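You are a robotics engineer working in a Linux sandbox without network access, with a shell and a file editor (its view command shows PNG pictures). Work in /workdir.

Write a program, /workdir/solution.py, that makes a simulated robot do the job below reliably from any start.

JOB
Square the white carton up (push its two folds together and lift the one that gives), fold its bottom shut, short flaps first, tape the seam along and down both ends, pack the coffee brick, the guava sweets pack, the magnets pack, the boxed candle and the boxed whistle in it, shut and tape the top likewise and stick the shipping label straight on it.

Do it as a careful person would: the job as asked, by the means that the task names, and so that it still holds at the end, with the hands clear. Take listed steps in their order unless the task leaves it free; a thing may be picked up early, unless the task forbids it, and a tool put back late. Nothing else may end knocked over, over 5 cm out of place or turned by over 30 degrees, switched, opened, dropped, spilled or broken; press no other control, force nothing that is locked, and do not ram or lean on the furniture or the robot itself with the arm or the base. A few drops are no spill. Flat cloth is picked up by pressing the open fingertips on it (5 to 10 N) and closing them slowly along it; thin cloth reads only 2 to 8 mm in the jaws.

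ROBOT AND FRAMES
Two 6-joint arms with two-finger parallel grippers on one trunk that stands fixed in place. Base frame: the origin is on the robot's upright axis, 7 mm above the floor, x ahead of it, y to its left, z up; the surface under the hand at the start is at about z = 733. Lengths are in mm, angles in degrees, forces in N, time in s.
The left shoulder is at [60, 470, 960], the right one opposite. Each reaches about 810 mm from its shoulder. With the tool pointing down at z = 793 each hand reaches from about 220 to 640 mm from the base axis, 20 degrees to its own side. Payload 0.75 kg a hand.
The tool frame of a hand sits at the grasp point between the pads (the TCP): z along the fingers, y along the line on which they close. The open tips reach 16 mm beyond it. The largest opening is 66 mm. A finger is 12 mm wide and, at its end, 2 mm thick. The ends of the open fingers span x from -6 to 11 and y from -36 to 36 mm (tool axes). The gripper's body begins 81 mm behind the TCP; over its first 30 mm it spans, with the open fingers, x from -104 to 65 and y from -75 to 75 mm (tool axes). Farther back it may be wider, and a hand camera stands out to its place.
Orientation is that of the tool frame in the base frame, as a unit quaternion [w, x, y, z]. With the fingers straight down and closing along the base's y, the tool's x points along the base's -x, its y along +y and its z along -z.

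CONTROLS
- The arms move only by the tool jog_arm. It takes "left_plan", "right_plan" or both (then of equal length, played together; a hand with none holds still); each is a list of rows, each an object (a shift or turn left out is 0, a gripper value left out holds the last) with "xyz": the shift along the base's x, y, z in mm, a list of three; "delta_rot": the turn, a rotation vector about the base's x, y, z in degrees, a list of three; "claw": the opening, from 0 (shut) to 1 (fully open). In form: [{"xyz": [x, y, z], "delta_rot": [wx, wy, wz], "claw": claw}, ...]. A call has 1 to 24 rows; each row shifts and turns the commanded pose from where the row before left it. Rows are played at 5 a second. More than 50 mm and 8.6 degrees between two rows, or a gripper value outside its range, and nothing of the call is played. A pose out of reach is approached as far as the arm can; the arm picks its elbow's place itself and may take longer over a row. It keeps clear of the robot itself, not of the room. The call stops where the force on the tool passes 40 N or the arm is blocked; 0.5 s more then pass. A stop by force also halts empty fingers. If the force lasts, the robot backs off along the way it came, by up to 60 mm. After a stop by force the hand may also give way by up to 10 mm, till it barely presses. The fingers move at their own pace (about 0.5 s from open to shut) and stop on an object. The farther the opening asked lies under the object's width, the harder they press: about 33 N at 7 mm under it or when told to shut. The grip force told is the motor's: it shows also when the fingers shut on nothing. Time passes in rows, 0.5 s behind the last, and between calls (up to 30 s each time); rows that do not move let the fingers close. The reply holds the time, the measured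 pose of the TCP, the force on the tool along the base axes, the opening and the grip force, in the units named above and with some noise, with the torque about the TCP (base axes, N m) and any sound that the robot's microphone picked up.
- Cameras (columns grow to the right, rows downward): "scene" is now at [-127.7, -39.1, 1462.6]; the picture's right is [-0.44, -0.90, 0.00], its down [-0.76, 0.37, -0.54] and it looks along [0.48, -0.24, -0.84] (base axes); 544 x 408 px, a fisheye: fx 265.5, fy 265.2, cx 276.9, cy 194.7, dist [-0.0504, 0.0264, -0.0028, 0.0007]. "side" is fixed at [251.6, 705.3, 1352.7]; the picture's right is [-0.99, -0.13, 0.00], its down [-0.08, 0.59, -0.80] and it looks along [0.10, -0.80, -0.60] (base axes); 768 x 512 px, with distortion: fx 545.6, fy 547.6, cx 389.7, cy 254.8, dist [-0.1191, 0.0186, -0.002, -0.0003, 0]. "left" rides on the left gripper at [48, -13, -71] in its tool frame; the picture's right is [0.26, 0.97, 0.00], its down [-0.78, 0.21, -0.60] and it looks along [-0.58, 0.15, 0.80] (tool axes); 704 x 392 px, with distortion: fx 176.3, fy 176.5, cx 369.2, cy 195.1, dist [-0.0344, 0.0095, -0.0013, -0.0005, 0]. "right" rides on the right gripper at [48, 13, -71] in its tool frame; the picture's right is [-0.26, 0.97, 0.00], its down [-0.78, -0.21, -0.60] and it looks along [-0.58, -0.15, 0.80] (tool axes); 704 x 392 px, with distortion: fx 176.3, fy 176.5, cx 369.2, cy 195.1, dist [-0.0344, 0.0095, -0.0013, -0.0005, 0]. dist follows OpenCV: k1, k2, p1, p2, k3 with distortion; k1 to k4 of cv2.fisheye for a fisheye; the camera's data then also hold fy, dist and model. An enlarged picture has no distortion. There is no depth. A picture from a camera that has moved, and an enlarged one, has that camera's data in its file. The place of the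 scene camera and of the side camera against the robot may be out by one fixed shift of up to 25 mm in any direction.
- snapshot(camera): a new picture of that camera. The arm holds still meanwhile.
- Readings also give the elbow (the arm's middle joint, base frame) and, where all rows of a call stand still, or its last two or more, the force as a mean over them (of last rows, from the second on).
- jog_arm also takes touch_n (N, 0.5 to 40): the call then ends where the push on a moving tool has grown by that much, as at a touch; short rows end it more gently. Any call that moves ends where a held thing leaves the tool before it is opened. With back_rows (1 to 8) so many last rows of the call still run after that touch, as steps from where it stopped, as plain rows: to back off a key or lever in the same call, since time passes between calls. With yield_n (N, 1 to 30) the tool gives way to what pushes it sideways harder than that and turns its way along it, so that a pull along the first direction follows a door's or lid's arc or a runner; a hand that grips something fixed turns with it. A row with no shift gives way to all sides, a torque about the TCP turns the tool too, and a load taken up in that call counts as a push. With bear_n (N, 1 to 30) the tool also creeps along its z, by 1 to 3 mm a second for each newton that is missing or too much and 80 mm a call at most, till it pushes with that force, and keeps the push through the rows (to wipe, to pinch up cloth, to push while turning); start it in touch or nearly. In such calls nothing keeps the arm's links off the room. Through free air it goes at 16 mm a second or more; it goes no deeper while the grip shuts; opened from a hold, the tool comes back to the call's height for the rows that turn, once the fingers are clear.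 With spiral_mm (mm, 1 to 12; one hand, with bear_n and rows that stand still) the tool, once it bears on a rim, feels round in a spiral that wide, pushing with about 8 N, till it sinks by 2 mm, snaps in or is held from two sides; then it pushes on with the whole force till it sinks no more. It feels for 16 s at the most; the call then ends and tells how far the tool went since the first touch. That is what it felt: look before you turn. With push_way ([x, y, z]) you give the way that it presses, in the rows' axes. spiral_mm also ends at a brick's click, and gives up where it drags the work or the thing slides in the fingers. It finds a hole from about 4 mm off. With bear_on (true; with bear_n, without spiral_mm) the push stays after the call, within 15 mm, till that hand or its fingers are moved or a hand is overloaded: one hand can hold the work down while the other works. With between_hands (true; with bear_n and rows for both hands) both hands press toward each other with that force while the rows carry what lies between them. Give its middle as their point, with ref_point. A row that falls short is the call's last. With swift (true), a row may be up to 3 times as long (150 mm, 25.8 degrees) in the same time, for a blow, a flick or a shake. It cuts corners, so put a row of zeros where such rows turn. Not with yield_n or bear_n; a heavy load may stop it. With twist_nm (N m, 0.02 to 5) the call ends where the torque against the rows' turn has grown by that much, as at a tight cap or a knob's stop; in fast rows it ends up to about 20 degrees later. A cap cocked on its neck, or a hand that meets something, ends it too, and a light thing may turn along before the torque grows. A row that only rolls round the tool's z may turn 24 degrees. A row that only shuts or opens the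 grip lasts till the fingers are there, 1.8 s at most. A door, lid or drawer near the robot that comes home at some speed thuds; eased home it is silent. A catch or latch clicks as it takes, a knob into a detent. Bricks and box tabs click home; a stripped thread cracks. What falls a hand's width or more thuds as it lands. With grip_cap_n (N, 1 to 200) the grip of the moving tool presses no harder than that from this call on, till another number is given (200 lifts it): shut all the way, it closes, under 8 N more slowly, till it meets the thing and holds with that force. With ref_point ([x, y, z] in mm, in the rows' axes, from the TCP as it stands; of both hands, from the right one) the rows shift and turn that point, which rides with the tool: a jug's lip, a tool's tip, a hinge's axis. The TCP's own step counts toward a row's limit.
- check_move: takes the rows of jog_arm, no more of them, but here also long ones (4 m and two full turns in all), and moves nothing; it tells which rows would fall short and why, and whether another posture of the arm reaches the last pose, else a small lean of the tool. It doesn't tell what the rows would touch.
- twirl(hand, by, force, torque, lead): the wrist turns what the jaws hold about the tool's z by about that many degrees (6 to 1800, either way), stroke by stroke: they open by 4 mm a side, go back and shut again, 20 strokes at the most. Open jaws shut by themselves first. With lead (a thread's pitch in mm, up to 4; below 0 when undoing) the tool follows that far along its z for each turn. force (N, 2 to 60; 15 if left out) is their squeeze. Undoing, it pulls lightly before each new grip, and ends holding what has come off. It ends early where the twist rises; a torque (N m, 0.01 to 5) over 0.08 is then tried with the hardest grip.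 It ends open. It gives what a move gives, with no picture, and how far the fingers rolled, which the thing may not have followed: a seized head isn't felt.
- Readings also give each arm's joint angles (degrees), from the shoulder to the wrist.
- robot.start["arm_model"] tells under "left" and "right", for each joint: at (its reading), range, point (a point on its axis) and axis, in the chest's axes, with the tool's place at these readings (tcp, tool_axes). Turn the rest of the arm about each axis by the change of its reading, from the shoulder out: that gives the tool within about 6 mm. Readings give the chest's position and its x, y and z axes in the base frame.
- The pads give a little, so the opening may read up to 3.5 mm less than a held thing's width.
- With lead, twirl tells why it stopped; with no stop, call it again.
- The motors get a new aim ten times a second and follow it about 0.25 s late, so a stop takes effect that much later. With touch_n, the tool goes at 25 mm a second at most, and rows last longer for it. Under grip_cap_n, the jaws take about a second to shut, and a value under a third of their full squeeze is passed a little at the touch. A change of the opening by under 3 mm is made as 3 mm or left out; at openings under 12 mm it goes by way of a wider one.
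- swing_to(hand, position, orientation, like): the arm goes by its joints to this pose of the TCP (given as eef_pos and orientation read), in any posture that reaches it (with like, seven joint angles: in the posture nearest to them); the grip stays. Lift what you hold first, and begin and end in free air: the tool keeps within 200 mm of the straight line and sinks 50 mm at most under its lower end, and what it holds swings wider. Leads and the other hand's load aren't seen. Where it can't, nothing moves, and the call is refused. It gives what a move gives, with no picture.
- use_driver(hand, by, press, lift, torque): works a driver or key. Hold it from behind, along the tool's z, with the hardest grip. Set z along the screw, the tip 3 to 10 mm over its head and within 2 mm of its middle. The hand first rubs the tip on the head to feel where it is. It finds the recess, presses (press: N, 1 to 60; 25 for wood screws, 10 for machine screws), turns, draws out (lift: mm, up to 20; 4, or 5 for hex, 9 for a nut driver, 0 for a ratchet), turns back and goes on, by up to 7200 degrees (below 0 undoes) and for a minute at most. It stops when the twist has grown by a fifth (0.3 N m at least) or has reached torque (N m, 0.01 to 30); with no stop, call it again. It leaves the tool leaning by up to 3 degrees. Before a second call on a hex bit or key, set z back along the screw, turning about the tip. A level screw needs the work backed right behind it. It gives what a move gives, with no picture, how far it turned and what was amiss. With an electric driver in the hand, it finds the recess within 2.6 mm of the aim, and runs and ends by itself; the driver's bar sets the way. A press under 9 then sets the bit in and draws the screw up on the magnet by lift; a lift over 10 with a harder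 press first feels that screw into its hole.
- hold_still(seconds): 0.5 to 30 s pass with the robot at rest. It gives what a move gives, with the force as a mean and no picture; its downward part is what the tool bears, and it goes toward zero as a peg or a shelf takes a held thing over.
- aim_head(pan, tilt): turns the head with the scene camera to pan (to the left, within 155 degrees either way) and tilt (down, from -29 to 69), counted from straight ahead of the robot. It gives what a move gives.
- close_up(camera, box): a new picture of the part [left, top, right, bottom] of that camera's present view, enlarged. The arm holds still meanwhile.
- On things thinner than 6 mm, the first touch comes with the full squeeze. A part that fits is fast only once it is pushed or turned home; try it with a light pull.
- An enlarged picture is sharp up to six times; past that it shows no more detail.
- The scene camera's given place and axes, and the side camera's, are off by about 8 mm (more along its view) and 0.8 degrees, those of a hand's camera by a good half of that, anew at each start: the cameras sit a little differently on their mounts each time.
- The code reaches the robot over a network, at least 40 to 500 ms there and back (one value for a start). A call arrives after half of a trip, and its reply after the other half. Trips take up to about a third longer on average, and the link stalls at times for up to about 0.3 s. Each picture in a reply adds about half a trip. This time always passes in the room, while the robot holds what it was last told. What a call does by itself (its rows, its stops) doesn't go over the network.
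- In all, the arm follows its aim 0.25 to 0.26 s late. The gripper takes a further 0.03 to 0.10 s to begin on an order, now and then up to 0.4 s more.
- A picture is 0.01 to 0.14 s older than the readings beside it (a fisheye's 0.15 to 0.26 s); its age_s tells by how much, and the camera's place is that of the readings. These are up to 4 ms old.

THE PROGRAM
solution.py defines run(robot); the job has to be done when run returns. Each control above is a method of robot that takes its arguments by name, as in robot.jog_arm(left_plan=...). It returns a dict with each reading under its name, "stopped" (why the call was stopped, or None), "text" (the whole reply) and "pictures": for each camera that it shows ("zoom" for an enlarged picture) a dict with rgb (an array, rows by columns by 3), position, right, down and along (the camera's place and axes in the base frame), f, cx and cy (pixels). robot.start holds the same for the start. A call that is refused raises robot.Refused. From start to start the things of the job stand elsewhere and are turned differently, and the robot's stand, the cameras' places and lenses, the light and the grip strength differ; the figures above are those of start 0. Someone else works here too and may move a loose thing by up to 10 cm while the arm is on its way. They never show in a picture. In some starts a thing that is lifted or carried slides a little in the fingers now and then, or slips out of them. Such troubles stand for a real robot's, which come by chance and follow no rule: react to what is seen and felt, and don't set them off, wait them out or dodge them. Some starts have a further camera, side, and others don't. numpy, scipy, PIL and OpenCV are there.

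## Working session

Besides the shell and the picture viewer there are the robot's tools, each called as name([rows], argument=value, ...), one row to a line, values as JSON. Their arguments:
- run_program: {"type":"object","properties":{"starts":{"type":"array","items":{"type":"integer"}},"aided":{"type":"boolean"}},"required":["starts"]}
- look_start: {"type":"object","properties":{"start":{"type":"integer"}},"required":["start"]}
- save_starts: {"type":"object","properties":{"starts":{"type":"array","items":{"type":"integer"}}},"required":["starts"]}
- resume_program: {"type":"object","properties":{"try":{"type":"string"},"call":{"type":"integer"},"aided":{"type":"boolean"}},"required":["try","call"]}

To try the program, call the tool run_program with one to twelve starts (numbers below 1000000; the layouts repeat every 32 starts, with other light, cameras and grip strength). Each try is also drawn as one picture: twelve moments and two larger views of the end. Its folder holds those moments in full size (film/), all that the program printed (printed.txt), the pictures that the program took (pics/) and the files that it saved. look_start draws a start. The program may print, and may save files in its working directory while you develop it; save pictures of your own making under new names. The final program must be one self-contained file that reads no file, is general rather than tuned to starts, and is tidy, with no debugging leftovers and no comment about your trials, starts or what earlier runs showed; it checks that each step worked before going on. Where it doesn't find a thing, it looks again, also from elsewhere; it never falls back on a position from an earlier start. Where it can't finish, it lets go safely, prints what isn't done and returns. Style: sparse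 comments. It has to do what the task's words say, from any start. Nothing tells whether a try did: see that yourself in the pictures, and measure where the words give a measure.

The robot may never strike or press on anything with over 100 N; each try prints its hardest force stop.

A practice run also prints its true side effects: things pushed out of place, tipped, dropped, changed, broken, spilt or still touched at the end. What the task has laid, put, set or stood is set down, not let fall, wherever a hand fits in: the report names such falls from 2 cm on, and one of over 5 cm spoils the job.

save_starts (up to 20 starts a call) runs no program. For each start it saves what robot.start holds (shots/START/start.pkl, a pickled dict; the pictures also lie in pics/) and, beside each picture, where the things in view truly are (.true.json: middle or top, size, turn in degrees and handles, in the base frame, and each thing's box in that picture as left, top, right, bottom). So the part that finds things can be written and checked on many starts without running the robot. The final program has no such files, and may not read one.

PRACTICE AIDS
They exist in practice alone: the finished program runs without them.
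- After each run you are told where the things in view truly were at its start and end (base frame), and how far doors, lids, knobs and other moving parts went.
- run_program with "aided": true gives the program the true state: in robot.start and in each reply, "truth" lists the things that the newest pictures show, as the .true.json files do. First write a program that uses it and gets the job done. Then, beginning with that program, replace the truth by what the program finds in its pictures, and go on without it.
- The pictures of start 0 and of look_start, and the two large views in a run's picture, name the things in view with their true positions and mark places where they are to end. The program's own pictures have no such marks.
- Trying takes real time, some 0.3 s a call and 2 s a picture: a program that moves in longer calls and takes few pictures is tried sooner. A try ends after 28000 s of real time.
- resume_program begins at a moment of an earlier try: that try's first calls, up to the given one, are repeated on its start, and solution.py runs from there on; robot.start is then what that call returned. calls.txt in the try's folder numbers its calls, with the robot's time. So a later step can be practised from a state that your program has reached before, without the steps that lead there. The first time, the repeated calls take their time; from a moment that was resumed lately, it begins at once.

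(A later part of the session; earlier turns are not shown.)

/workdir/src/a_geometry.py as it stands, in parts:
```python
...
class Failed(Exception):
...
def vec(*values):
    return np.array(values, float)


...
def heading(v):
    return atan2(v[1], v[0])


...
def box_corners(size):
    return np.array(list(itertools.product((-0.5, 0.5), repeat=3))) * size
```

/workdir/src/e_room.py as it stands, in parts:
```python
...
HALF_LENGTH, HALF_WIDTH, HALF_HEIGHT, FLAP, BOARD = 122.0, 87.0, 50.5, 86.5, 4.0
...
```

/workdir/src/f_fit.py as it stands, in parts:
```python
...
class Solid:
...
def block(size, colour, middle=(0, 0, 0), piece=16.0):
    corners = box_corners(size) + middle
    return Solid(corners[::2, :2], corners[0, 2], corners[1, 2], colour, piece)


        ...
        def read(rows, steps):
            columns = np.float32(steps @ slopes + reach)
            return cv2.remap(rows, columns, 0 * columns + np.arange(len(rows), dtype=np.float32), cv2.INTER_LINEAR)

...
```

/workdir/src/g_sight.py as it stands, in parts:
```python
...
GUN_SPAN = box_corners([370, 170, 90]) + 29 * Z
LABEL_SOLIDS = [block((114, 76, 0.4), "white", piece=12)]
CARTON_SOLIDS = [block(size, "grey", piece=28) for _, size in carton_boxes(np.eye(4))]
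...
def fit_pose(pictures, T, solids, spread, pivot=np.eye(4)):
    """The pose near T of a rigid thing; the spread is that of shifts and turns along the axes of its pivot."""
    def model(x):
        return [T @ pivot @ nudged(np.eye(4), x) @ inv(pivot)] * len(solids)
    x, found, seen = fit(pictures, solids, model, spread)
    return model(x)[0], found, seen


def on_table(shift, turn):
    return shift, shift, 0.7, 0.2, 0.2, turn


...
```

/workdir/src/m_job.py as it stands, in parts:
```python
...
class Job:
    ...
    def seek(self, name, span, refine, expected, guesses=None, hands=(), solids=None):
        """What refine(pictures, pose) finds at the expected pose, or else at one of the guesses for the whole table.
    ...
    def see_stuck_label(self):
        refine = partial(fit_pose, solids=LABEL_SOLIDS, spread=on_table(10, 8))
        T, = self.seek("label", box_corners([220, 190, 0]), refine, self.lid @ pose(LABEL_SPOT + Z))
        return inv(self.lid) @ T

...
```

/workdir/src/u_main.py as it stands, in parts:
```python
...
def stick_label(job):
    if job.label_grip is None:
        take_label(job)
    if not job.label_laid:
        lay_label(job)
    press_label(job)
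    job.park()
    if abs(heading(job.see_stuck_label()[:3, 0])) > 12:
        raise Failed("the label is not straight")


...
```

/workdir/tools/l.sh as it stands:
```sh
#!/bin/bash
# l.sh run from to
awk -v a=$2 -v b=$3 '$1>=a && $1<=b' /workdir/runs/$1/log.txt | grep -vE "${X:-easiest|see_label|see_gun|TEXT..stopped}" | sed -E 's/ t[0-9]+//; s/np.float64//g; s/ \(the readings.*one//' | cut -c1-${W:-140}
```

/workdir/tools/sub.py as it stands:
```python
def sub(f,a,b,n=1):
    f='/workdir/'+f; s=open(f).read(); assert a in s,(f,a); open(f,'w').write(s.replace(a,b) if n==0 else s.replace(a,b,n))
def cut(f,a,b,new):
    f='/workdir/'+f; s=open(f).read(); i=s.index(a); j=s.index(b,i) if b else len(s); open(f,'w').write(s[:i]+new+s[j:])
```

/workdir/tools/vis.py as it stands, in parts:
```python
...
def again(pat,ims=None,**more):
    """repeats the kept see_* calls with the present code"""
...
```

View /workdir/view/m.png

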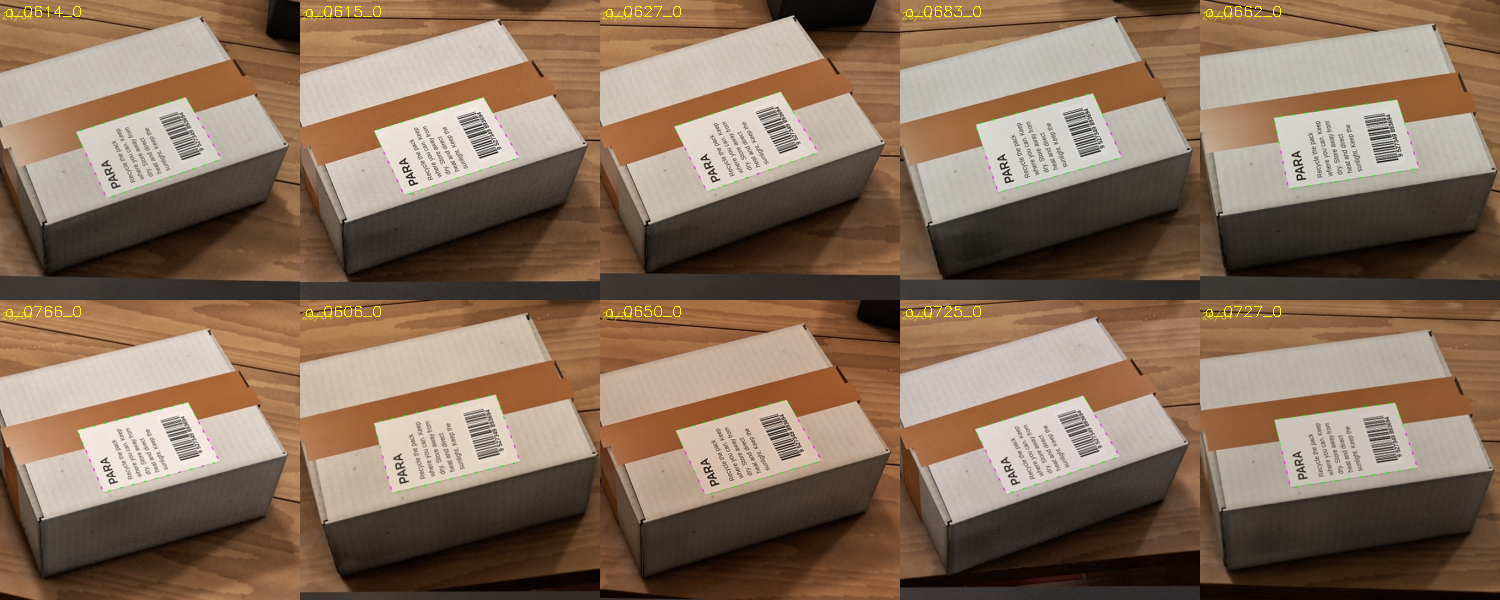

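```bash
cd /workdir && cat > /tmp/e.py <<'E'
exec(open('tools/sub.py').read())
sub('src/m_job.py','''        refine = partial(fit_pose, solids=LABEL_SOLIDS, spread=on_table(10, 8))
        T, = self.seek("label", box_corners([220, 190, 0]), refine, self.lid''','''        """White on white, its edges are sure to show only where they cross the tape."""
        def refine(pictures, T):
            T, found, seen = fit_pose(pictures, T, [block(LABEL_SIZE, "white", piece=8)], on_table(10, 8))
            return T, found, seen / 2

        T, = self.seek("label", box_corners([220, 190, 0]), refine, self.lid''')
sub('src/g_sight.py','''LABEL_SOLIDS = [block((114, 76, 0.4), "white", piece=12)]''','''LABEL_SIZE = vec(114, 76, 0.4)
LABEL_SOLIDS = [block(LABEL_SIZE, "white", piece=12)]''')
sub('src/u_main.py','''    if abs(heading(job.see_stuck_label()[:3, 0])) > 12:
        raise Failed("the label is not straight")''','''    label = job.see_stuck_label()
    if abs(heading(label[:3, 0])) > 12 or abs(label[1, 3]) + LABEL_SIZE[1] / 2 > HALF_WIDTH + 3:
        raise Failed("the label does not lie straight on the lid")''')
E
python3 /tmp/e.py; cat > /tmp/v.py <<'E'
exec(open('/workdir/tools/vis.py').read())
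again('122_start*/kp_*see_stuck_label*')
E
python3 /tmp/v.py; W=220 tools/l.sh 122_start159 425 520
```

```text
122_145 0642_see_stuck_label 22/25 (-1 38 1) -0.5007512956683445 (-1 -0 1; -0.0)
122_145 0661_see_stuck_label 23/25 (0 38 1) -0.8734711785884312 (0 -0 1; 0.0)
122_145 0680_see_stuck_label 22/25 (0 38 1) -0.774368644340036 (-0 -0 1; -0.0)
122_145 0699_see_stuck_label 22/25 (-1 38 1) -0.7048862243762729 (-0 -1 1; 0.2)
122_145 0718_see_stuck_label 22/25 (-1 38 1) -0.330221159254047 (0 -0 1; 0.4)
122_145 0737_see_stuck_label 23/25 (-1 38 1) -0.2781353253715151 (-0 -0 1; 0.6)
122_145 0756_see_stuck_label 22/25 (-1 38 1) -0.930780575971203 (0 -0 1; -0.5)
122_151 0614_see_stuck_label 36/25 (1 42 1) 0.685660916970957 (-0 0 1; 0.3)
122_152 0615_see_stuck_label 36/25 (1 42 1) 0.24496537973640864 (-0 0 1; 0.3)
122_153 0627_see_stuck_label 37/25 (0 38 1) 0.6530530787264149 (-0 -0 1; 0.0)
122_154 0683_see_stuck_label 38/25 (-3 37 0) -0.13554628470889937 (-0 2 1; 0.4)
122_155 0662_see_stuck_label 38/25 (-1 36 1) -0.5658336071028918 (-0 0 1; 0.1)
122_156 0766_see_stuck_label 36/25 (-1 39 1) 0.4426092943783465 (-1 -0 1; -0.4)
122_157 0606_see_stuck_label 36/25 (0 38 1) -0.03745394503271343 (-1 -2 1; -0.1)
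122_158 0650_see_stuck_label 37/25 (-1 40 1) 0.8308192697742566 (-1 0 1; -0.0)
122_159 0725_see_stuck_label 35/25 (1 41 1) -0.062475117709878125 (-1 -1 2; -0.6)
122_161 0727_see_stuck_label 38/25 (-1 38 1) 0.3008412820800783 (0 -1 1; -0.1)
425 see_carton 75/101 at (345 17 97) err (1 0 0 0) skew -3 (1 1 1 1) W88 B[90 90? 90 90] T[0 0? 0 1]
429 see_held 41/45 boxed whi (-0 1 -0; -0.0) slid (-1 0 -1 0 -1 1)
433 boxed whistle  in K (-41 37 -28) want (-40 33 -20) yaw 6.00 tilt 0 e (1 -2 -3 0 0 0) 53.40 carton (0 0 0)
435 plan magnets p l (0, 20) 7
438 see_thing 0/39! FAILED
438 TROUBLE the magnets pack is not to be seen fill:2721>pack_one:2556>pick:2383>see_thing:1467
442 see_carton 82/101 at (346 17 97) err (1 -1 0 0) skew -3 (1 1 1 1) W88 B[90 90? 90 90] T[0 0? 0 1]
444 see_carton 67/77 at (346 17 97) err (1 -1 0 0) skew -2 (1 1 1 2) W88? B[90? 90? 90? 90?] T[0 0 0? 1?]
459 see_thing 0/3! 0/31! 24/39 0/31! 0/2! 31/31 magnets p (-1 2 0; 0.9) (50 24)
459 plan aside magnets p left (180, 0, 0, 24, -11) (486 113) (325 400)
462 see_thing 24/24 magnets p (0 0 0; 0.7) (50 24)
465 see_thing 22/22 magnets p (0 -0 -0; 0.1) (50 24)
467 picked magnets pack 24.20 [ 1.  -0.6 -3.1 -0.1 -0.1  0.3]
467 TROUBLE the magnets pack is not in the fingers fill:2721>pack_one:2561>move_aside:2513>pick:2395
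471 see_carton 77/99 at (345 17 97) err (0 -1 0 0) skew -3 (1 1 0 1) W88 B[90 90 90 90] T[0 0? 0 1?]
473 see_carton 64/77 at (346 17 97) err (1 -1 0 0) skew -2 (1 0 1 1) W88? B[90? 90? 90? 90?] T[0 0 0? 1?]
497 see_thing 0/0! 0/31! 22/39! 0/39! 0/0! 17/32! 37/78! 37/78! 36/39 magnets p (-1 4 0; -1.3) (24 50)
497 plan magnets p l (180, 0) -5
500 see_thing 18/18 magnets p (1 1 0; -0.4) (24 50)
506 see_thing 20/20 magnets p (1 0 0; -0.4) (24 50)
508 picked magnets pack 23.20 [-2.5  0.2 -2.9 -0.   0.4 -0.1]
510 see_carton 79/101 at (346 17 97) err (1 -1 0 0) skew -3 (1 1 1 1) W88 B[90 90 90 90] T[0 0 0 1?]
515 see_held 46/47 magnets p (3 1 -2; -0.1) slid (3 0 0 0 0 0)
519 magnets pack  in K (55 -34 16) want (55 -30 20) yaw -0.02 tilt 90 e (-1 0 -1 0 0 0) 32.20 carton (-1 1 0)
```

```bash
cd /workdir && cat tools/final.py && python3 tools/final.py && wc solution.py && python3 -m pyflakes solution.py 2>&1 | head; grep -n "log(\|keep(\|trace_\|truth\|open(\|last_trouble\|print(" solution.py; head -40 solution.py; python3 -c "import solution"; awk 'length>150' solution.py | wc -l; cp -r src /workdir/src_backup_1
```

```text
# strips the dev calls and writes the final solution.py
import glob,re
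src='\n\n'.join(open(f).read() for f in sorted(glob.glob('/workdir/src/*.py')))
src=re.sub(r'^ +(log|keep|shot|trace_\w+)\(.*\n','',src,flags=re.M)
compile(src,'solution.py','exec'); open('/workdir/solution.py','w').write(src); print(src.count('\n'),'lines')
2783 lines
  2783  16726 129073 solution.py
python3.13: No module named pyflakes
539:    light = np.log(view.astype(np.float32).sum(2) + 10)
984:    light = np.log(strips + 0.15)
2783:        print(f"Not done: {', '.join(to_do)} ({trouble}).")
"""Square up, tape, pack, close and label a carton with two soft arms. Units: mm, degrees, N."""
import itertools
from contextlib import suppress
from functools import partial

import cv2
import numpy as np
from scipy.ndimage import map_coordinates
from scipy.optimize import least_squares
from scipy.spatial.transform import Rotation

# ---------------------------------------------------------------- geometry

X, Y, Z = np.eye(3)
DOWN = np.diag([-1.0, 1.0, -1.0])
norm = np.linalg.norm


class Failed(Exception):
    pass


def succeeds(action):
    with suppress(Failed):
        action()
        return True
    return False


def vec(*values):
    return np.array(values, float)


def unit(v):
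    return np.asarray(v, float) / norm(v)


def sin(a):
    return np.sin(np.radians(a))

3
```

run_program(starts=[180,181,182,183,184,185,186,187,188,189,190,191])

```text
start 180: the program ran to its end; ended at 1199 s after 602 calls; force stops 0; side effects: none; picture: runs/123_start180/film.png
truly, at the start (base frame, mm): white carton middle [378.0, 31.0, 732.0], turned -87.0 degrees; coffee brick middle [221.0, 313.0, 748.0], turned -93.0 degrees; white carton inside top [333.0, 28.0, 819.0], turned -87.0 degrees; guava sweets pack middle [391.0, 402.0, 745.0], turned 105.0 degrees; magnets pack middle [347.0, 297.0, 742.0], turned -7.0 degrees; boxed candle middle [566.0, 318.0, 749.0], turned -45.0 degrees; boxed whistle middle [580.0, 218.0, 747.0], turned -71.0 degrees; shipping label middle [600.0, -158.0, 805.0], turned -68.0 degrees; white carton back bottom flap middle [293.0, -144.0, 742.0], turned to 0.0 degrees (shut 90.0, open 0.0); white carton front bottom flap middle [284.0, 26.0, 732.0], turned to 0.0 degrees (shut 90.0, open 0.0); white carton left bottom flap middle [286.0, 61.0, 739.0], turned to 0.0 degrees (shut 90.0, open 0.0); white carton back wall middle [387.0, -139.0, 742.0], turned to 178.0 degrees (shut 90.0, open 0.0); white carton left wall middle [376.0, 66.0, 739.0], turned to 2.0 degrees (shut 90.0, open 0.0); white carton back top flap middle [481.0, -134.0, 742.0], turned to 0.0 degrees (shut 90.0, open 0.0); white carton front top flap middle [472.0, 36.0, 732.0], turned to 0.0 degrees (shut 90.0, open 0.0); white carton left top flap middle [466.0, 71.0, 739.0], turned to 0.0 degrees (shut 90.0, open 0.0)
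truly, at the end (base frame, mm): white carton middle [428.0, -45.0, 782.0], turned -70.0 degrees; coffee brick middle [364.0, -14.0, 755.0], turned -70.0 degrees; white carton inside top [347.0, -74.0, 738.0], turned -70.0 degrees; guava sweets pack middle [399.0, -118.0, 752.0], turned -71.0 degrees; magnets pack middle [363.0, -14.0, 785.0], turned -70.0 degrees; boxed candle middle [293.0, -36.0, 756.0], turned 106.0 degrees; boxed whistle middle [326.0, -129.0, 754.0], turned -62.0 degrees; shipping label middle [312.0, -92.0, 835.0], turned 20.0 degrees; red tape gun middle [488.0, -351.0, 759.0], turned -6.0 degrees; white carton right top flap middle [373.0, -152.0, 829.0], turned to 90.0 degrees (shut 90.0, open 0.0); white carton right wall middle [389.0, -192.0, 782.0], turned to 87.7 degrees (shut 90.0, open 0.0)
truly, parts that move: white carton back bottom flap turns from 90 (shut) to 0 (open) degrees: 0 at the start, -1.5 to 90.3 on the way, 90 at the end; white carton front bottom flap turns from 90 (shut) to 0 (open) degrees: 0 at the start, -2.5 to 90.3 on the way, 90 at the end; white carton left bottom flap turns from 90 (shut) to 0 (open) degrees: 0 at the start, 0 to 93.8 on the way, 89.7 at the end; white carton back wall turns from 90 (shut) to 0 (open) degrees: 178 at the start, 84.7 to 178 on the way, 92.3 at the end; white carton left wall turns from 90 (shut) to 0 (open) degrees: 2 at the start, 2 to 95.3 on the way, 87.7 at the end; white carton back top flap turns from 90 (shut) to 0 (open) degrees: 0 at the start, -0.7 to 90.3 on the way, 90.3 at the end; white carton front top flap turns from 90 (shut) to 0 (open) degrees: 0 at the start, -2.2 to 90.3 on the way, 90.2 at the end; white carton left top flap turns from 90 (shut) to 0 (open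) degrees: 0 at the start, 0 to 94 on the way, 90 at the end

start 181: the program ran to its end; ended at 1568 s after 734 calls; force stops 0; side effects: none; picture: runs/123_start181/film.png
truly, at the start (base frame, mm): white carton middle [391.0, 68.0, 740.0], turned -98.0 degrees; coffee brick middle [323.0, 245.0, 756.0], turned 175.0 degrees; white carton inside top [347.0, 75.0, 827.0], turned -98.0 degrees; guava sweets pack middle [274.0, 395.0, 753.0], turned -53.0 degrees; magnets pack middle [401.0, 388.0, 750.0], turned 34.0 degrees; boxed candle middle [526.0, 245.0, 757.0], turned 12.0 degrees; boxed whistle middle [583.0, 33.0, 755.0], turned -5.0 degrees; shipping label middle [589.0, -177.0, 814.0], turned -127.0 degrees; white carton back wall middle [366.0, -100.0, 750.0], turned to 178.0 degrees (shut 90.0, open 0.0); white carton back bottom flap middle [273.0, -86.0, 750.0], turned to 0.0 degrees (shut 90.0, open 0.0); white carton back top flap middle [459.0, -114.0, 750.0], turned to 0.0 degrees (shut 90.0, open 0.0); white carton front bottom flap middle [298.0, 82.0, 740.0], turned to 0.0 degrees (shut 90.0, open 0.0); white carton left wall middle [396.0, 103.0, 747.0], turned to 2.0 degrees (shut 90.0, open 0.0); white carton left bottom flap middle [307.0, 116.0, 747.0], turned to 0.0 degrees (shut 90.0, open 0.0); white carton front top flap middle [484.0, 54.0, 740.0], turned to 0.0 degrees (shut 90.0, open 0.0); white carton left top flap middle [485.0, 89.0, 747.0], turned to 0.0 degrees (shut 90.0, open 0.0)
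truly, at the end (base frame, mm): white carton middle [424.0, 128.0, 791.0], turned -69.0 degrees; coffee brick middle [357.0, 166.0, 764.0], turned 115.0 degrees; white carton inside top [344.0, 96.0, 746.0], turned -69.0 degrees; guava sweets pack middle [396.0, 57.0, 761.0], turned 111.0 degrees; magnets pack middle [352.0, 158.0, 794.0], turned -68.0 degrees; boxed candle middle [289.0, 135.0, 765.0], turned -68.0 degrees; boxed whistle middle [327.0, 44.0, 763.0], turned -61.0 degrees; shipping label middle [311.0, 77.0, 843.0], turned 22.0 degrees; red tape gun middle [421.0, -401.0, 767.0], turned 3.0 degrees; white carton left top flap middle [316.0, 168.0, 838.0], turned to 89.9 degrees (shut 90.0, open 0.0); white carton left wall middle [300.0, 208.0, 791.0], turned to 88.5 degrees (shut 90.0, open 0.0)
truly, parts that move: white carton back wall turns from 90 (shut) to 0 (open) degrees: 178 at the start, 86.1 to 178 on the way, 91.5 at the end; white carton back bottom flap turns from 90 (shut) to 0 (open) degrees: 0 at the start, -1.1 to 90.3 on the way, 90 at the end; white carton back top flap turns from 90 (shut) to 0 (open) degrees: 0 at the start, -0.9 to 90.3 on the way, 90.2 at the end; white carton front bottom flap turns from 90 (shut) to 0 (open) degrees: 0 at the start, -2.8 to 90.3 on the way, 90 at the end; white carton left wall turns from 90 (shut) to 0 (open) degrees: 2 at the start, 2 to 93.9 on the way, 88.5 at the end; white carton left bottom flap turns from 90 (shut) to 0 (open) degrees: 0 at the start, 0 to 94 on the way, 89.7 at the end; white carton front top flap turns from 90 (shut) to 0 (open) degrees: 0 at the start, -2.3 to 90.3 on the way, 90.2 at the end; white carton left top flap turns from 90 (shut) to 0 (open) degrees: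 0 at the start, -2.9 to 93.5 on the way, 89.9 at the end

start 182: the program ran to its end; ended at 1488 s after 705 calls; force stops 0; side effects: none; picture: runs/123_start182/film.png
truly, at the start (base frame, mm): white carton middle [428.0, -30.0, 740.0], turned -93.0 degrees; coffee brick middle [273.0, 204.0, 756.0], turned -102.0 degrees; white carton inside top [383.0, -27.0, 827.0], turned -93.0 degrees; guava sweets pack middle [392.0, 288.0, 753.0], turned 140.0 degrees; magnets pack middle [436.0, 171.0, 750.0], turned 114.0 degrees; boxed candle middle [539.0, 291.0, 757.0], turned -97.0 degrees; boxed whistle middle [613.0, 75.0, 755.0], turned -148.0 degrees; shipping label middle [666.0, -241.0, 814.0], turned -82.0 degrees; white carton back bottom flap middle [326.0, -195.0, 750.0], turned to 0.0 degrees (shut 90.0, open 0.0); white carton front bottom flap middle [334.0, -25.0, 740.0], turned to 0.0 degrees (shut 90.0, open 0.0); white carton left bottom flap middle [340.0, 10.0, 747.0], turned to 0.0 degrees (shut 90.0, open 0.0); white carton right bottom flap middle [328.0, -230.0, 743.0], turned to -0.0 degrees (shut 90.0, open 0.0); white carton back wall middle [420.0, -199.0, 750.0], turned to 178.0 degrees (shut 90.0, open 0.0); white carton left wall middle [430.0, 6.0, 747.0], turned to 2.0 degrees (shut 90.0, open 0.0); white carton right wall middle [418.0, -235.0, 743.0], turned to 2.0 degrees (shut 90.0, open 0.0); white carton left top flap middle [519.0, 1.0, 747.0], turned to 0.0 degrees (shut 90.0, open 0.0)
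truly, at the end (base frame, mm): white carton middle [434.0, -53.0, 791.0], turned -71.0 degrees; coffee brick middle [369.0, -23.0, 764.0], turned 109.0 degrees; white carton inside top [352.0, -81.0, 746.0], turned -71.0 degrees; guava sweets pack middle [401.0, -126.0, 761.0], turned -73.0 degrees; magnets pack middle [370.0, -19.0, 794.0], turned -73.0 degrees; boxed candle middle [299.0, -48.0, 765.0], turned 106.0 degrees; boxed whistle middle [331.0, -136.0, 763.0], turned -72.0 degrees; shipping label middle [312.0, -99.0, 843.0], turned 19.0 degrees; red tape gun middle [530.0, -446.0, 767.0], turned 9.0 degrees; white carton right top flap middle [377.0, -160.0, 838.0], turned to 89.9 degrees (shut 90.0, open 0.0); white carton right wall middle [392.0, -200.0, 791.0], turned to 87.7 degrees (shut 90.0, open 0.0)
truly, parts that move: white carton back bottom flap turns from 90 (shut) to 0 (open) degrees: 0 at the start, -1 to 90.3 on the way, 90 at the end; white carton front bottom flap turns from 90 (shut) to 0 (open) degrees: 0 at the start, -2.9 to 90.1 on the way, 90 at the end; white carton left bottom flap turns from 90 (shut) to 0 (open) degrees: 0 at the start, 0 to 92.7 on the way, 89.7 at the end; white carton right bottom flap turns from 90 (shut) to 0 (open) degrees: -0 at the start, -0 to 122.7 on the way, 89.7 at the end; white carton back wall turns from 90 (shut) to 0 (open) degrees: 178 at the start, 90.2 to 178 on the way, 92.3 at the end; white carton left wall turns from 90 (shut) to 0 (open) degrees: 2 at the start, 2 to 89.8 on the way, 87.7 at the end; white carton right wall turns from 90 (shut) to 0 (open) degrees: 2 at the start, 2 to 89.8 on the way, 87.7 at the end; white carton left top flap turns from 90 (shut) to 0 (open) degrees: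 0 at the start, -2.2 to 95.3 on the way, 89.9 at the end

start 183: the program ran to its end; ended at 1320 s after 698 calls; force stops 0; side effects: none; picture: runs/123_start183/film.png
truly, at the start (base frame, mm): white carton middle [384.0, -21.0, 750.0], turned -101.0 degrees; coffee brick middle [410.0, 253.0, 766.0], turned -165.0 degrees; white carton inside top [340.0, -12.0, 837.0], turned -101.0 degrees; guava sweets pack middle [661.0, 194.0, 763.0], turned -116.0 degrees; magnets pack middle [513.0, 206.0, 760.0], turned 174.0 degrees; boxed candle middle [547.0, -100.0, 767.0], turned 70.0 degrees; boxed whistle middle [467.0, 124.0, 765.0], turned -26.0 degrees; shipping label middle [551.0, -283.0, 823.0], turned -101.0 degrees; white carton back wall middle [351.0, -187.0, 760.0], turned to 178.0 degrees (shut 90.0, open 0.0); white carton back bottom flap middle [259.0, -169.0, 760.0], turned to 0.0 degrees (shut 90.0, open 0.0); white carton front bottom flap middle [292.0, -2.0, 750.0], turned to 0.0 degrees (shut 90.0, open 0.0); white carton left wall middle [390.0, 14.0, 757.0], turned to 2.0 degrees (shut 90.0, open 0.0); white carton left bottom flap middle [302.0, 31.0, 757.0], turned to 0.0 degrees (shut 90.0, open 0.0); white carton back top flap middle [443.0, -205.0, 760.0], turned to 0.0 degrees (shut 90.0, open 0.0); white carton front top flap middle [476.0, -39.0, 750.0], turned to 0.0 degrees (shut 90.0, open 0.0); white carton left top flap middle [479.0, -3.0, 757.0], turned to 0.0 degrees (shut 90.0, open 0.0)
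truly, at the end (base frame, mm): white carton middle [427.0, -19.0, 800.0], turned -69.0 degrees; coffee brick middle [354.0, 17.0, 773.0], turned 111.0 degrees; white carton inside top [346.0, -50.0, 756.0], turned -69.0 degrees; guava sweets pack middle [400.0, -90.0, 770.0], turned 112.0 degrees; magnets pack middle [357.0, 13.0, 803.0], turned -70.0 degrees; boxed candle middle [288.0, -11.0, 774.0], turned 111.0 degrees; boxed whistle middle [327.0, -103.0, 772.0], turned -69.0 degrees; shipping label middle [307.0, -66.0, 853.0], turned 21.0 degrees; red tape gun middle [345.0, -451.0, 777.0], turned 0.0 degrees
truly, parts that move: white carton back wall turns from 90 (shut) to 0 (open) degrees: 178 at the start, 83.2 to 178 on the way, 92 at the end; white carton back bottom flap turns from 90 (shut) to 0 (open) degrees: 0 at the start, -1.4 to 90.3 on the way, 90 at the end; white carton front bottom flap turns from 90 (shut) to 0 (open) degrees: 0 at the start, -2.4 to 90.3 on the way, 90 at the end; white carton left wall turns from 90 (shut) to 0 (open) degrees: 2 at the start, 2 to 96.9 on the way, 88 at the end; white carton left bottom flap turns from 90 (shut) to 0 (open) degrees: 0 at the start, 0 to 91.9 on the way, 89.7 at the end; white carton back top flap turns from 90 (shut) to 0 (open) degrees: 0 at the start, -0.5 to 90.3 on the way, 90.2 at the end; white carton front top flap turns from 90 (shut) to 0 (open) degrees: 0 at the start, -3.3 to 90.3 on the way, 90.2 at the end; white carton left top flap turns from 90 (shut) to 0 (open) degrees: 0 at the start, -0.7 to 93 on the way, 89.9 at the end

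start 184: the program ran to its end; ended at 1577 s after 713 calls; force stops 0; side effects: none; picture: runs/123_start184/film.png
truly, at the start (base frame, mm): white carton middle [293.0, -31.0, 737.0], turned -77.0 degrees; coffee brick middle [260.0, 192.0, 753.0], turned -94.0 degrees; white carton inside top [250.0, -41.0, 823.0], turned -77.0 degrees; guava sweets pack middle [477.0, 192.0, 750.0], turned 4.0 degrees; magnets pack middle [520.0, 14.0, 747.0], turned 42.0 degrees; boxed candle middle [297.0, 323.0, 754.0], turned 169.0 degrees; boxed whistle middle [595.0, 105.0, 752.0], turned -101.0 degrees; shipping label middle [593.0, -262.0, 810.0], turned -77.0 degrees; white carton left top flap middle [373.0, 23.0, 743.0], turned to 0.0 degrees (shut 90.0, open 0.0); white carton left wall middle [286.0, 3.0, 743.0], turned to 2.0 degrees (shut 90.0, open 0.0); white carton front top flap middle [385.0, -10.0, 737.0], turned to 0.0 degrees (shut 90.0, open 0.0); white carton left bottom flap middle [198.0, -16.0, 743.0], turned to 0.0 degrees (shut 90.0, open 0.0); white carton front bottom flap middle [202.0, -51.0, 737.0], turned to 0.0 degrees (shut 90.0, open 0.0); white carton back wall middle [330.0, -197.0, 746.0], turned to 178.0 degrees (shut 90.0, open 0.0); white carton back bottom flap middle [239.0, -217.0, 746.0], turned to 0.0 degrees (shut 90.0, open 0.0); white carton back top flap middle [422.0, -176.0, 746.0], turned to 0.0 degrees (shut 90.0, open 0.0)
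truly, at the end (base frame, mm): white carton middle [430.0, -50.0, 787.0], turned -73.0 degrees; coffee brick middle [365.0, -11.0, 760.0], turned 108.0 degrees; white carton inside top [347.0, -76.0, 743.0], turned -73.0 degrees; guava sweets pack middle [397.0, -123.0, 757.0], turned 105.0 degrees; magnets pack middle [367.0, -16.0, 790.0], turned -72.0 degrees; boxed candle middle [299.0, -37.0, 761.0], turned 105.0 degrees; boxed whistle middle [327.0, -129.0, 759.0], turned -64.0 degrees; shipping label middle [311.0, -91.0, 840.0], turned 18.0 degrees; red tape gun middle [424.0, -483.0, 764.0], turned 27.0 degrees; white carton right top flap middle [370.0, -155.0, 834.0], turned to 90.0 degrees (shut 90.0, open 0.0); white carton right wall middle [384.0, -195.0, 787.0], turned to 87.7 degrees (shut 90.0, open 0.0)
truly, parts that move: white carton left top flap turns from 90 (shut) to 0 (open) degrees: 0 at the start, -0.5 to 95.7 on the way, 90 at the end; white carton left wall turns from 90 (shut) to 0 (open) degrees: 2 at the start, 2 to 94.7 on the way, 87.7 at the end; white carton front top flap turns from 90 (shut) to 0 (open) degrees: 0 at the start, -1.3 to 90.3 on the way, 90.2 at the end; white carton left bottom flap turns from 90 (shut) to 0 (open) degrees: 0 at the start, 0 to 92.9 on the way, 89.7 at the end; white carton front bottom flap turns from 90 (shut) to 0 (open) degrees: 0 at the start, -2.8 to 90.3 on the way, 90 at the end; white carton back wall turns from 90 (shut) to 0 (open) degrees: 178 at the start, 85.3 to 178 on the way, 92.3 at the end; white carton back bottom flap turns from 90 (shut) to 0 (open) degrees: 0 at the start, -1.2 to 90.3 on the way, 90 at the end; white carton back top flap turns from 90 (shut) to 0 (open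) degrees: 0 at the start, -0.6 to 90.3 on the way, 90.2 at the end

start 185: the program ran to its end; ended at 1238 s after 595 calls; force stops 0; side effects: none; picture: runs/123_start185/film.png
truly, at the start (base frame, mm): white carton middle [395.0, 13.0, 749.0], turned -90.0 degrees; coffee brick middle [256.0, 289.0, 766.0], turned -104.0 degrees; white carton inside top [351.0, 13.0, 836.0], turned -90.0 degrees; guava sweets pack middle [348.0, 287.0, 763.0], turned -90.0 degrees; magnets pack middle [485.0, 209.0, 760.0], turned 142.0 degrees; boxed candle middle [566.0, 366.0, 767.0], turned -109.0 degrees; boxed whistle middle [623.0, 103.0, 765.0], turned -153.0 degrees; shipping label middle [568.0, -212.0, 823.0], turned -81.0 degrees; white carton back bottom flap middle [302.0, -157.0, 759.0], turned to 0.0 degrees (shut 90.0, open 0.0); white carton back wall middle [395.0, -157.0, 759.0], turned to 178.0 degrees (shut 90.0, open 0.0); white carton front bottom flap middle [301.0, 13.0, 749.0], turned to 0.0 degrees (shut 90.0, open 0.0); white carton left bottom flap middle [305.0, 48.0, 756.0], turned to 0.0 degrees (shut 90.0, open 0.0); white carton left wall middle [395.0, 48.0, 756.0], turned to 2.0 degrees (shut 90.0, open 0.0); white carton back top flap middle [489.0, -157.0, 759.0], turned to 0.0 degrees (shut 90.0, open 0.0); white carton left top flap middle [485.0, 48.0, 756.0], turned to 0.0 degrees (shut 90.0, open 0.0); white carton front top flap middle [489.0, 13.0, 749.0], turned to 0.0 degrees (shut 90.0, open 0.0)
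truly, at the end (base frame, mm): white carton middle [424.0, -43.0, 800.0], turned -69.0 degrees; coffee brick middle [357.0, -13.0, 773.0], turned 111.0 degrees; white carton inside top [343.0, -74.0, 755.0], turned -69.0 degrees; guava sweets pack middle [395.0, -117.0, 770.0], turned -71.0 degrees; magnets pack middle [359.0, -13.0, 803.0], turned 109.0 degrees; boxed candle middle [292.0, -37.0, 774.0], turned 110.0 degrees; boxed whistle middle [325.0, -128.0, 772.0], turned -64.0 degrees; shipping label middle [310.0, -91.0, 853.0], turned 20.0 degrees; red tape gun middle [501.0, -415.0, 777.0], turned -10.0 degrees; white carton right top flap middle [370.0, -151.0, 847.0], turned to 89.9 degrees (shut 90.0, open 0.0); white carton right wall middle [387.0, -191.0, 800.0], turned to 87.7 degrees (shut 90.0, open 0.0)
truly, parts that move: white carton back bottom flap turns from 90 (shut) to 0 (open) degrees: 0 at the start, -1.1 to 90.3 on the way, 90 at the end; white carton back wall turns from 90 (shut) to 0 (open) degrees: 178 at the start, 83.5 to 178 on the way, 92.3 at the end; white carton front bottom flap turns from 90 (shut) to 0 (open) degrees: 0 at the start, -2.5 to 90.3 on the way, 90 at the end; white carton left bottom flap turns from 90 (shut) to 0 (open) degrees: 0 at the start, 0 to 93.1 on the way, 89.7 at the end; white carton left wall turns from 90 (shut) to 0 (open) degrees: 2 at the start, 2 to 96.5 on the way, 87.7 at the end; white carton back top flap turns from 90 (shut) to 0 (open) degrees: 0 at the start, 0 to 90.2 on the way, 90.2 at the end; white carton left top flap turns from 90 (shut) to 0 (open) degrees: 0 at the start, 0 to 95.5 on the way, 89.9 at the end; white carton front top flap turns from 90 (shut) to 0 (open)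 degrees: 0 at the start, -1.7 to 90.3 on the way, 90.2 at the end

start 186: the program ran to its end; ended at 613 s after 385 calls; force stops 0; side effects: order gun is still touched; picture: runs/123_start186/film.png
truly, at the start (base frame, mm): white carton middle [328.0, 127.0, 737.0], turned -88.0 degrees; coffee brick middle [263.0, 316.0, 753.0], turned 77.0 degrees; white carton inside top [283.0, 126.0, 823.0], turned -88.0 degrees; guava sweets pack middle [501.0, 290.0, 750.0], turned 170.0 degrees; magnets pack middle [332.0, 463.0, 747.0], turned -79.0 degrees; boxed candle middle [534.0, 440.0, 754.0], turned -81.0 degrees; boxed whistle middle [549.0, 101.0, 752.0], turned -11.0 degrees; shipping label middle [614.0, -105.0, 810.0], turned -82.0 degrees; red tape gun middle [488.0, -350.0, 764.0], turned 40.0 degrees; white carton left wall middle [326.0, 162.0, 744.0], turned to 2.0 degrees (shut 90.0, open 0.0); white carton left bottom flap middle [236.0, 159.0, 744.0], turned to 0.0 degrees (shut 90.0, open 0.0); white carton left top flap middle [416.0, 166.0, 744.0], turned to 0.0 degrees (shut 90.0, open 0.0); white carton front bottom flap middle [234.0, 124.0, 737.0], turned to 0.0 degrees (shut 90.0, open 0.0); white carton front top flap middle [421.0, 131.0, 737.0], turned to 0.0 degrees (shut 90.0, open 0.0)
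truly, at the end (base frame, mm): white carton middle [241.0, -195.0, 871.0], turned -78.0 degrees; coffee brick middle [263.0, 316.0, 753.0], turned 77.0 degrees; white carton inside top [326.0, -177.0, 916.0], turned -78.0 degrees; guava sweets pack middle [501.0, 290.0, 750.0], turned 170.0 degrees; magnets pack middle [332.0, 463.0, 747.0], turned -79.0 degrees; boxed candle middle [534.0, 440.0, 754.0], turned -81.0 degrees; boxed whistle middle [596.0, 77.0, 752.0], turned -14.0 degrees; shipping label middle [614.0, -105.0, 810.0], turned -82.0 degrees; red tape gun middle [504.0, -364.0, 1009.0], turned 40.0 degrees; white carton right wall middle [352.0, -299.0, 871.0], turned to 87.7 degrees (shut 90.0, open 0.0); white carton right bottom flap middle [345.0, -256.0, 918.0], turned to 90.0 degrees (shut 90.0, open 0.0); white carton right top flap middle [352.0, -299.0, 782.0], turned to -0.0 degrees (shut 90.0, open 0.0); white carton back bottom flap middle [370.0, -174.0, 922.0], turned to 90.3 degrees (shut 90.0, open 0.0); white carton back wall middle [413.0, -165.0, 871.0], turned to 92.3 degrees (shut 90.0, open 0.0); white carton front bottom flap middle [284.0, -186.0, 922.0], turned to 90.2 degrees (shut 90.0, open 0.0); white carton back top flap middle [412.0, -165.0, 778.0], turned to 1.2 degrees (shut 90.0, open 0.0)
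truly, parts that move: white carton left wall turns from 90 (shut) to 0 (open) degrees: 2 at the start, 2 to 92.2 on the way, 87.7 at the end; white carton left bottom flap turns from 90 (shut) to 0 (open) degrees: 0 at the start, 0 to 95 on the way, 90 at the end; white carton left top flap turns from 90 (shut) to 0 (open) degrees: 0 at the start, 0 to 0 on the way, 0 at the end; white carton front bottom flap turns from 90 (shut) to 0 (open) degrees: 0 at the start, -2.7 to 90.3 on the way, 90.2 at the end; white carton front top flap turns from 90 (shut) to 0 (open) degrees: 0 at the start, 0 to 0.7 on the way, 0.7 at the end; white carton right wall turns from 90 (shut) to 0 (open) degrees: 2 at the start, 2 to 92.1 on the way, 87.7 at the end; white carton right top flap turns from 90 (shut) to 0 (open) degrees: -0 at the start, -0 to -0 on the way, -0 at the end; white carton back top flap turns from 90 (shut) to 0 (open) degrees: 0 at the start, 0 to 1.8 on the way, 1.2 at the end
Not done: tape its bottom, turn it over, pack it, fold its top shut, tape its top, stick the label on, put the tape gun back (the right arm does not reach).

start 187: the program ran to its end; ended at 1747 s after 1094 calls; force stops 1, the hardest at 48 N; side effects: none; picture: runs/123_start187/film.png
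truly, at the start (base frame, mm): white carton middle [360.0, -165.0, 738.0], turned -86.0 degrees; coffee brick middle [616.0, 36.0, 755.0], turned -13.0 degrees; white carton inside top [316.0, -168.0, 825.0], turned -86.0 degrees; guava sweets pack middle [655.0, 136.0, 752.0], turned -180.0 degrees; magnets pack middle [640.0, -85.0, 749.0], turned 106.0 degrees; boxed candle middle [353.0, 46.0, 756.0], turned -23.0 degrees; boxed whistle middle [502.0, 44.0, 754.0], turned 85.0 degrees; shipping label middle [596.0, -441.0, 812.0], turned -121.0 degrees; white carton back wall middle [371.0, -334.0, 748.0], turned to 178.0 degrees (shut 90.0, open 0.0); white carton back top flap middle [465.0, -328.0, 748.0], turned to 0.0 degrees (shut 90.0, open 0.0); white carton back bottom flap middle [277.0, -340.0, 748.0], turned to 0.0 degrees (shut 90.0, open 0.0); label feeder middle [619.0, -454.0, 774.0], turned -121.0 degrees; red tape gun middle [417.0, -584.0, 766.0], turned -10.0 degrees; white carton front top flap middle [454.0, -159.0, 738.0], turned to 0.0 degrees (shut 90.0, open 0.0); white carton left wall middle [358.0, -130.0, 745.0], turned to 2.0 degrees (shut 90.0, open 0.0); white carton left top flap middle [448.0, -124.0, 745.0], turned to 0.0 degrees (shut 90.0, open 0.0)
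truly, at the end (base frame, mm): white carton middle [445.0, -114.0, 789.0], turned -75.0 degrees; coffee brick middle [381.0, -77.0, 762.0], turned -75.0 degrees; white carton inside top [361.0, -137.0, 744.0], turned -75.0 degrees; guava sweets pack middle [413.0, -185.0, 759.0], turned 105.0 degrees; magnets pack middle [379.0, -78.0, 792.0], turned 105.0 degrees; boxed candle middle [311.0, -99.0, 763.0], turned 104.0 degrees; boxed whistle middle [330.0, -193.0, 761.0], turned -70.0 degrees; shipping label middle [596.0, -441.0, 812.0], turned -121.0 degrees; red tape gun middle [397.0, -588.0, 766.0], turned -9.0 degrees; white carton right top flap middle [381.0, -217.0, 837.0], turned to 88.8 degrees (shut 90.0, open 0.0); white carton right wall middle [394.0, -258.0, 789.0], turned to 87.7 degrees (shut 90.0, open 0.0); white carton back top flap middle [309.0, -158.0, 870.0], turned to 46.4 degrees (shut 90.0, open 0.0)
truly, parts that move: white carton back wall turns from 90 (shut) to 0 (open) degrees: 178 at the start, 82.4 to 178 on the way, 92.3 at the end; white carton back top flap turns from 90 (shut) to 0 (open) degrees: 0 at the start, -0.5 to 89.9 on the way, 46.4 at the end; white carton back bottom flap turns from 90 (shut) to 0 (open) degrees: 0 at the start, -1 to 90.3 on the way, 90 at the end; white carton front top flap turns from 90 (shut) to 0 (open) degrees: 0 at the start, 0 to 90.3 on the way, 47 at the end; white carton left wall turns from 90 (shut) to 0 (open) degrees: 2 at the start, 2 to 97.6 on the way, 87.7 at the end; white carton left top flap turns from 90 (shut) to 0 (open) degrees: 0 at the start, 0 to 93 on the way, 88.8 at the end; white carton front bottom flap turns from 90 (shut) to 0 (open) degrees: 0 at the start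, -1.5 to 90.3 on the way, 90 at the end; white carton left bottom flap turns from 90 (shut) to 0 (open) degrees: 0 at the start, 0 to 94.5 on the way, 89.7 at the end
Not done: tape its top, stick the label on, put the tape gun back (the tape gun is not to be seen).

start 188: the program ran to its end; ended at 2421 s after 1160 calls; force stops 0; side effects: none; picture: runs/123_start188/film.png
truly, at the start (base frame, mm): white carton middle [420.0, -140.0, 736.0], turned -104.0 degrees; coffee brick middle [367.0, 105.0, 752.0], turned -104.0 degrees; white carton inside top [377.0, -129.0, 823.0], turned -104.0 degrees; guava sweets pack middle [454.0, 84.0, 749.0], turned -104.0 degrees; magnets pack middle [539.0, 53.0, 746.0], turned -102.0 degrees; boxed candle middle [653.0, 119.0, 753.0], turned 39.0 degrees; boxed whistle middle [597.0, -247.0, 751.0], turned -21.0 degrees; shipping label middle [576.0, -409.0, 810.0], turned -104.0 degrees; white carton back wall middle [380.0, -305.0, 746.0], turned to 178.0 degrees (shut 90.0, open 0.0); white carton back top flap middle [471.0, -327.0, 746.0], turned to 0.0 degrees (shut 90.0, open 0.0); white carton back bottom flap middle [289.0, -282.0, 746.0], turned to 0.0 degrees (shut 90.0, open 0.0); white carton left wall middle [429.0, -105.0, 743.0], turned to 2.0 degrees (shut 90.0, open 0.0); white carton front top flap middle [512.0, -162.0, 736.0], turned to 0.0 degrees (shut 90.0, open 0.0); white carton front bottom flap middle [329.0, -117.0, 736.0], turned to 0.0 degrees (shut 90.0, open 0.0); white carton left top flap middle [516.0, -127.0, 743.0], turned to 0.0 degrees (shut 90.0, open 0.0); white carton left bottom flap middle [341.0, -84.0, 743.0], turned to 0.0 degrees (shut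 90.0, open 0.0)
truly, at the end (base frame, mm): white carton middle [478.0, 66.0, 787.0], turned -83.0 degrees; coffee brick middle [419.0, 113.0, 760.0], turned 99.0 degrees; white carton inside top [392.0, 54.0, 742.0], turned -83.0 degrees; guava sweets pack middle [431.0, 0.0, 757.0], turned -81.0 degrees; magnets pack middle [637.0, 30.0, 746.0], turned -104.0 degrees; boxed candle middle [349.0, 101.0, 761.0], turned 95.0 degrees; boxed whistle middle [360.0, 6.0, 759.0], turned 98.0 degrees; shipping label middle [576.0, -409.0, 810.0], turned -104.0 degrees; red tape gun middle [363.0, -568.0, 763.0], turned -3.0 degrees; white carton left top flap middle [376.0, 173.0, 877.0], turned to -1.2 degrees (shut 90.0, open 0.0)
truly, parts that move: white carton back wall turns from 90 (shut) to 0 (open) degrees: 178 at the start, 87.2 to 178 on the way, 92.3 at the end; white carton back top flap turns from 90 (shut) to 0 (open) degrees: 0 at the start, -1.6 to 2.3 on the way, -0.3 at the end; white carton back bottom flap turns from 90 (shut) to 0 (open) degrees: 0 at the start, 0 to 90.3 on the way, 90.1 at the end; white carton left wall turns from 90 (shut) to 0 (open) degrees: 2 at the start, 2 to 92.8 on the way, 87.7 at the end; white carton front top flap turns from 90 (shut) to 0 (open) degrees: 0 at the start, -1.8 to 1.4 on the way, -0.9 at the end; white carton front bottom flap turns from 90 (shut) to 0 (open) degrees: 0 at the start, -2.5 to 90.3 on the way, 90 at the end; white carton left top flap turns from 90 (shut) to 0 (open) degrees: 0 at the start, -4.7 to 0 on the way, -1.2 at the end; white carton left bottom flap turns from 90 (shut) to 0 (open) degrees: 0 at the start, 0 to 94.9 on the way, 89.7 at the end
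Not done: pack it, fold its top shut, tape its top, stick the label on, put the tape gun back (no hand can take the magnets pack to the carton).

start 189: the program ran to its end; ended at 1411 s after 681 calls; force stops 0; side effects: none; picture: runs/123_start189/film.png
truly, at the start (base frame, mm): coffee brick middle [246.0, 283.0, 751.0], turned -76.0 degrees; white carton inside top [397.0, 93.0, 821.0], turned -111.0 degrees; guava sweets pack middle [328.0, 432.0, 748.0], turned 104.0 degrees; magnets pack middle [354.0, 306.0, 745.0], turned 115.0 degrees; boxed candle middle [458.0, 441.0, 752.0], turned -100.0 degrees; boxed whistle middle [653.0, 172.0, 750.0], turned -25.0 degrees; shipping label middle [633.0, -91.0, 808.0], turned -85.0 degrees; white carton left bottom flap middle [367.0, 142.0, 742.0], turned to 0.0 degrees (shut 90.0, open 0.0); red tape gun middle [518.0, -336.0, 762.0], turned 38.0 degrees; white carton front bottom flap middle [351.0, 111.0, 735.0], turned to 0.0 degrees (shut 90.0, open 0.0); white carton left wall middle [451.0, 109.0, 742.0], turned to 2.0 degrees (shut 90.0, open 0.0); white carton left top flap middle [535.0, 76.0, 742.0], turned to 0.0 degrees (shut 90.0, open 0.0)
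truly, at the end (base frame, mm): white carton middle [430.0, 63.0, 785.0], turned -77.0 degrees; coffee brick middle [371.0, 103.0, 758.0], turned 104.0 degrees; white carton inside top [345.0, 44.0, 741.0], turned -77.0 degrees; guava sweets pack middle [393.0, -5.0, 755.0], turned -78.0 degrees; magnets pack middle [368.0, 102.0, 788.0], turned 104.0 degrees; boxed candle middle [298.0, 87.0, 759.0], turned 100.0 degrees; boxed whistle middle [318.0, -5.0, 757.0], turned -74.0 degrees; shipping label middle [312.0, 32.0, 838.0], turned 12.0 degrees; red tape gun middle [507.0, -341.0, 762.0], turned 37.0 degrees
truly, parts that move: white carton left bottom flap turns from 90 (shut) to 0 (open) degrees: 0 at the start, 0 to 96.2 on the way, 89.7 at the end; white carton front bottom flap turns from 90 (shut) to 0 (open) degrees: 0 at the start, -1.5 to 90.3 on the way, 90 at the end; white carton left wall turns from 90 (shut) to 0 (open) degrees: 2 at the start, 2 to 97.6 on the way, 87.7 at the end; white carton left top flap turns from 90 (shut) to 0 (open) degrees: 0 at the start, -0.6 to 94.9 on the way, 90 at the end; white carton right top flap turns from 90 (shut) to 0 (open) degrees: -0 at the start, -4.4 to 124.4 on the way, 90 at the end; white carton right wall turns from 90 (shut) to 0 (open) degrees: 2 at the start, 2 to 92.4 on the way, 87.7 at the end; white carton back top flap turns from 90 (shut) to 0 (open) degrees: 0 at the start, -0.6 to 90.3 on the way, 90.3 at the end; white carton back wall turns from 90 (shut) to 0 (open) degrees: 178 at the start, 82.4 to 178 on the way, 92.3 at the end

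start 190: the program ran to its end; ended at 1454 s after 669 calls; force stops 0; side effects: none; picture: runs/123_start190/film.png
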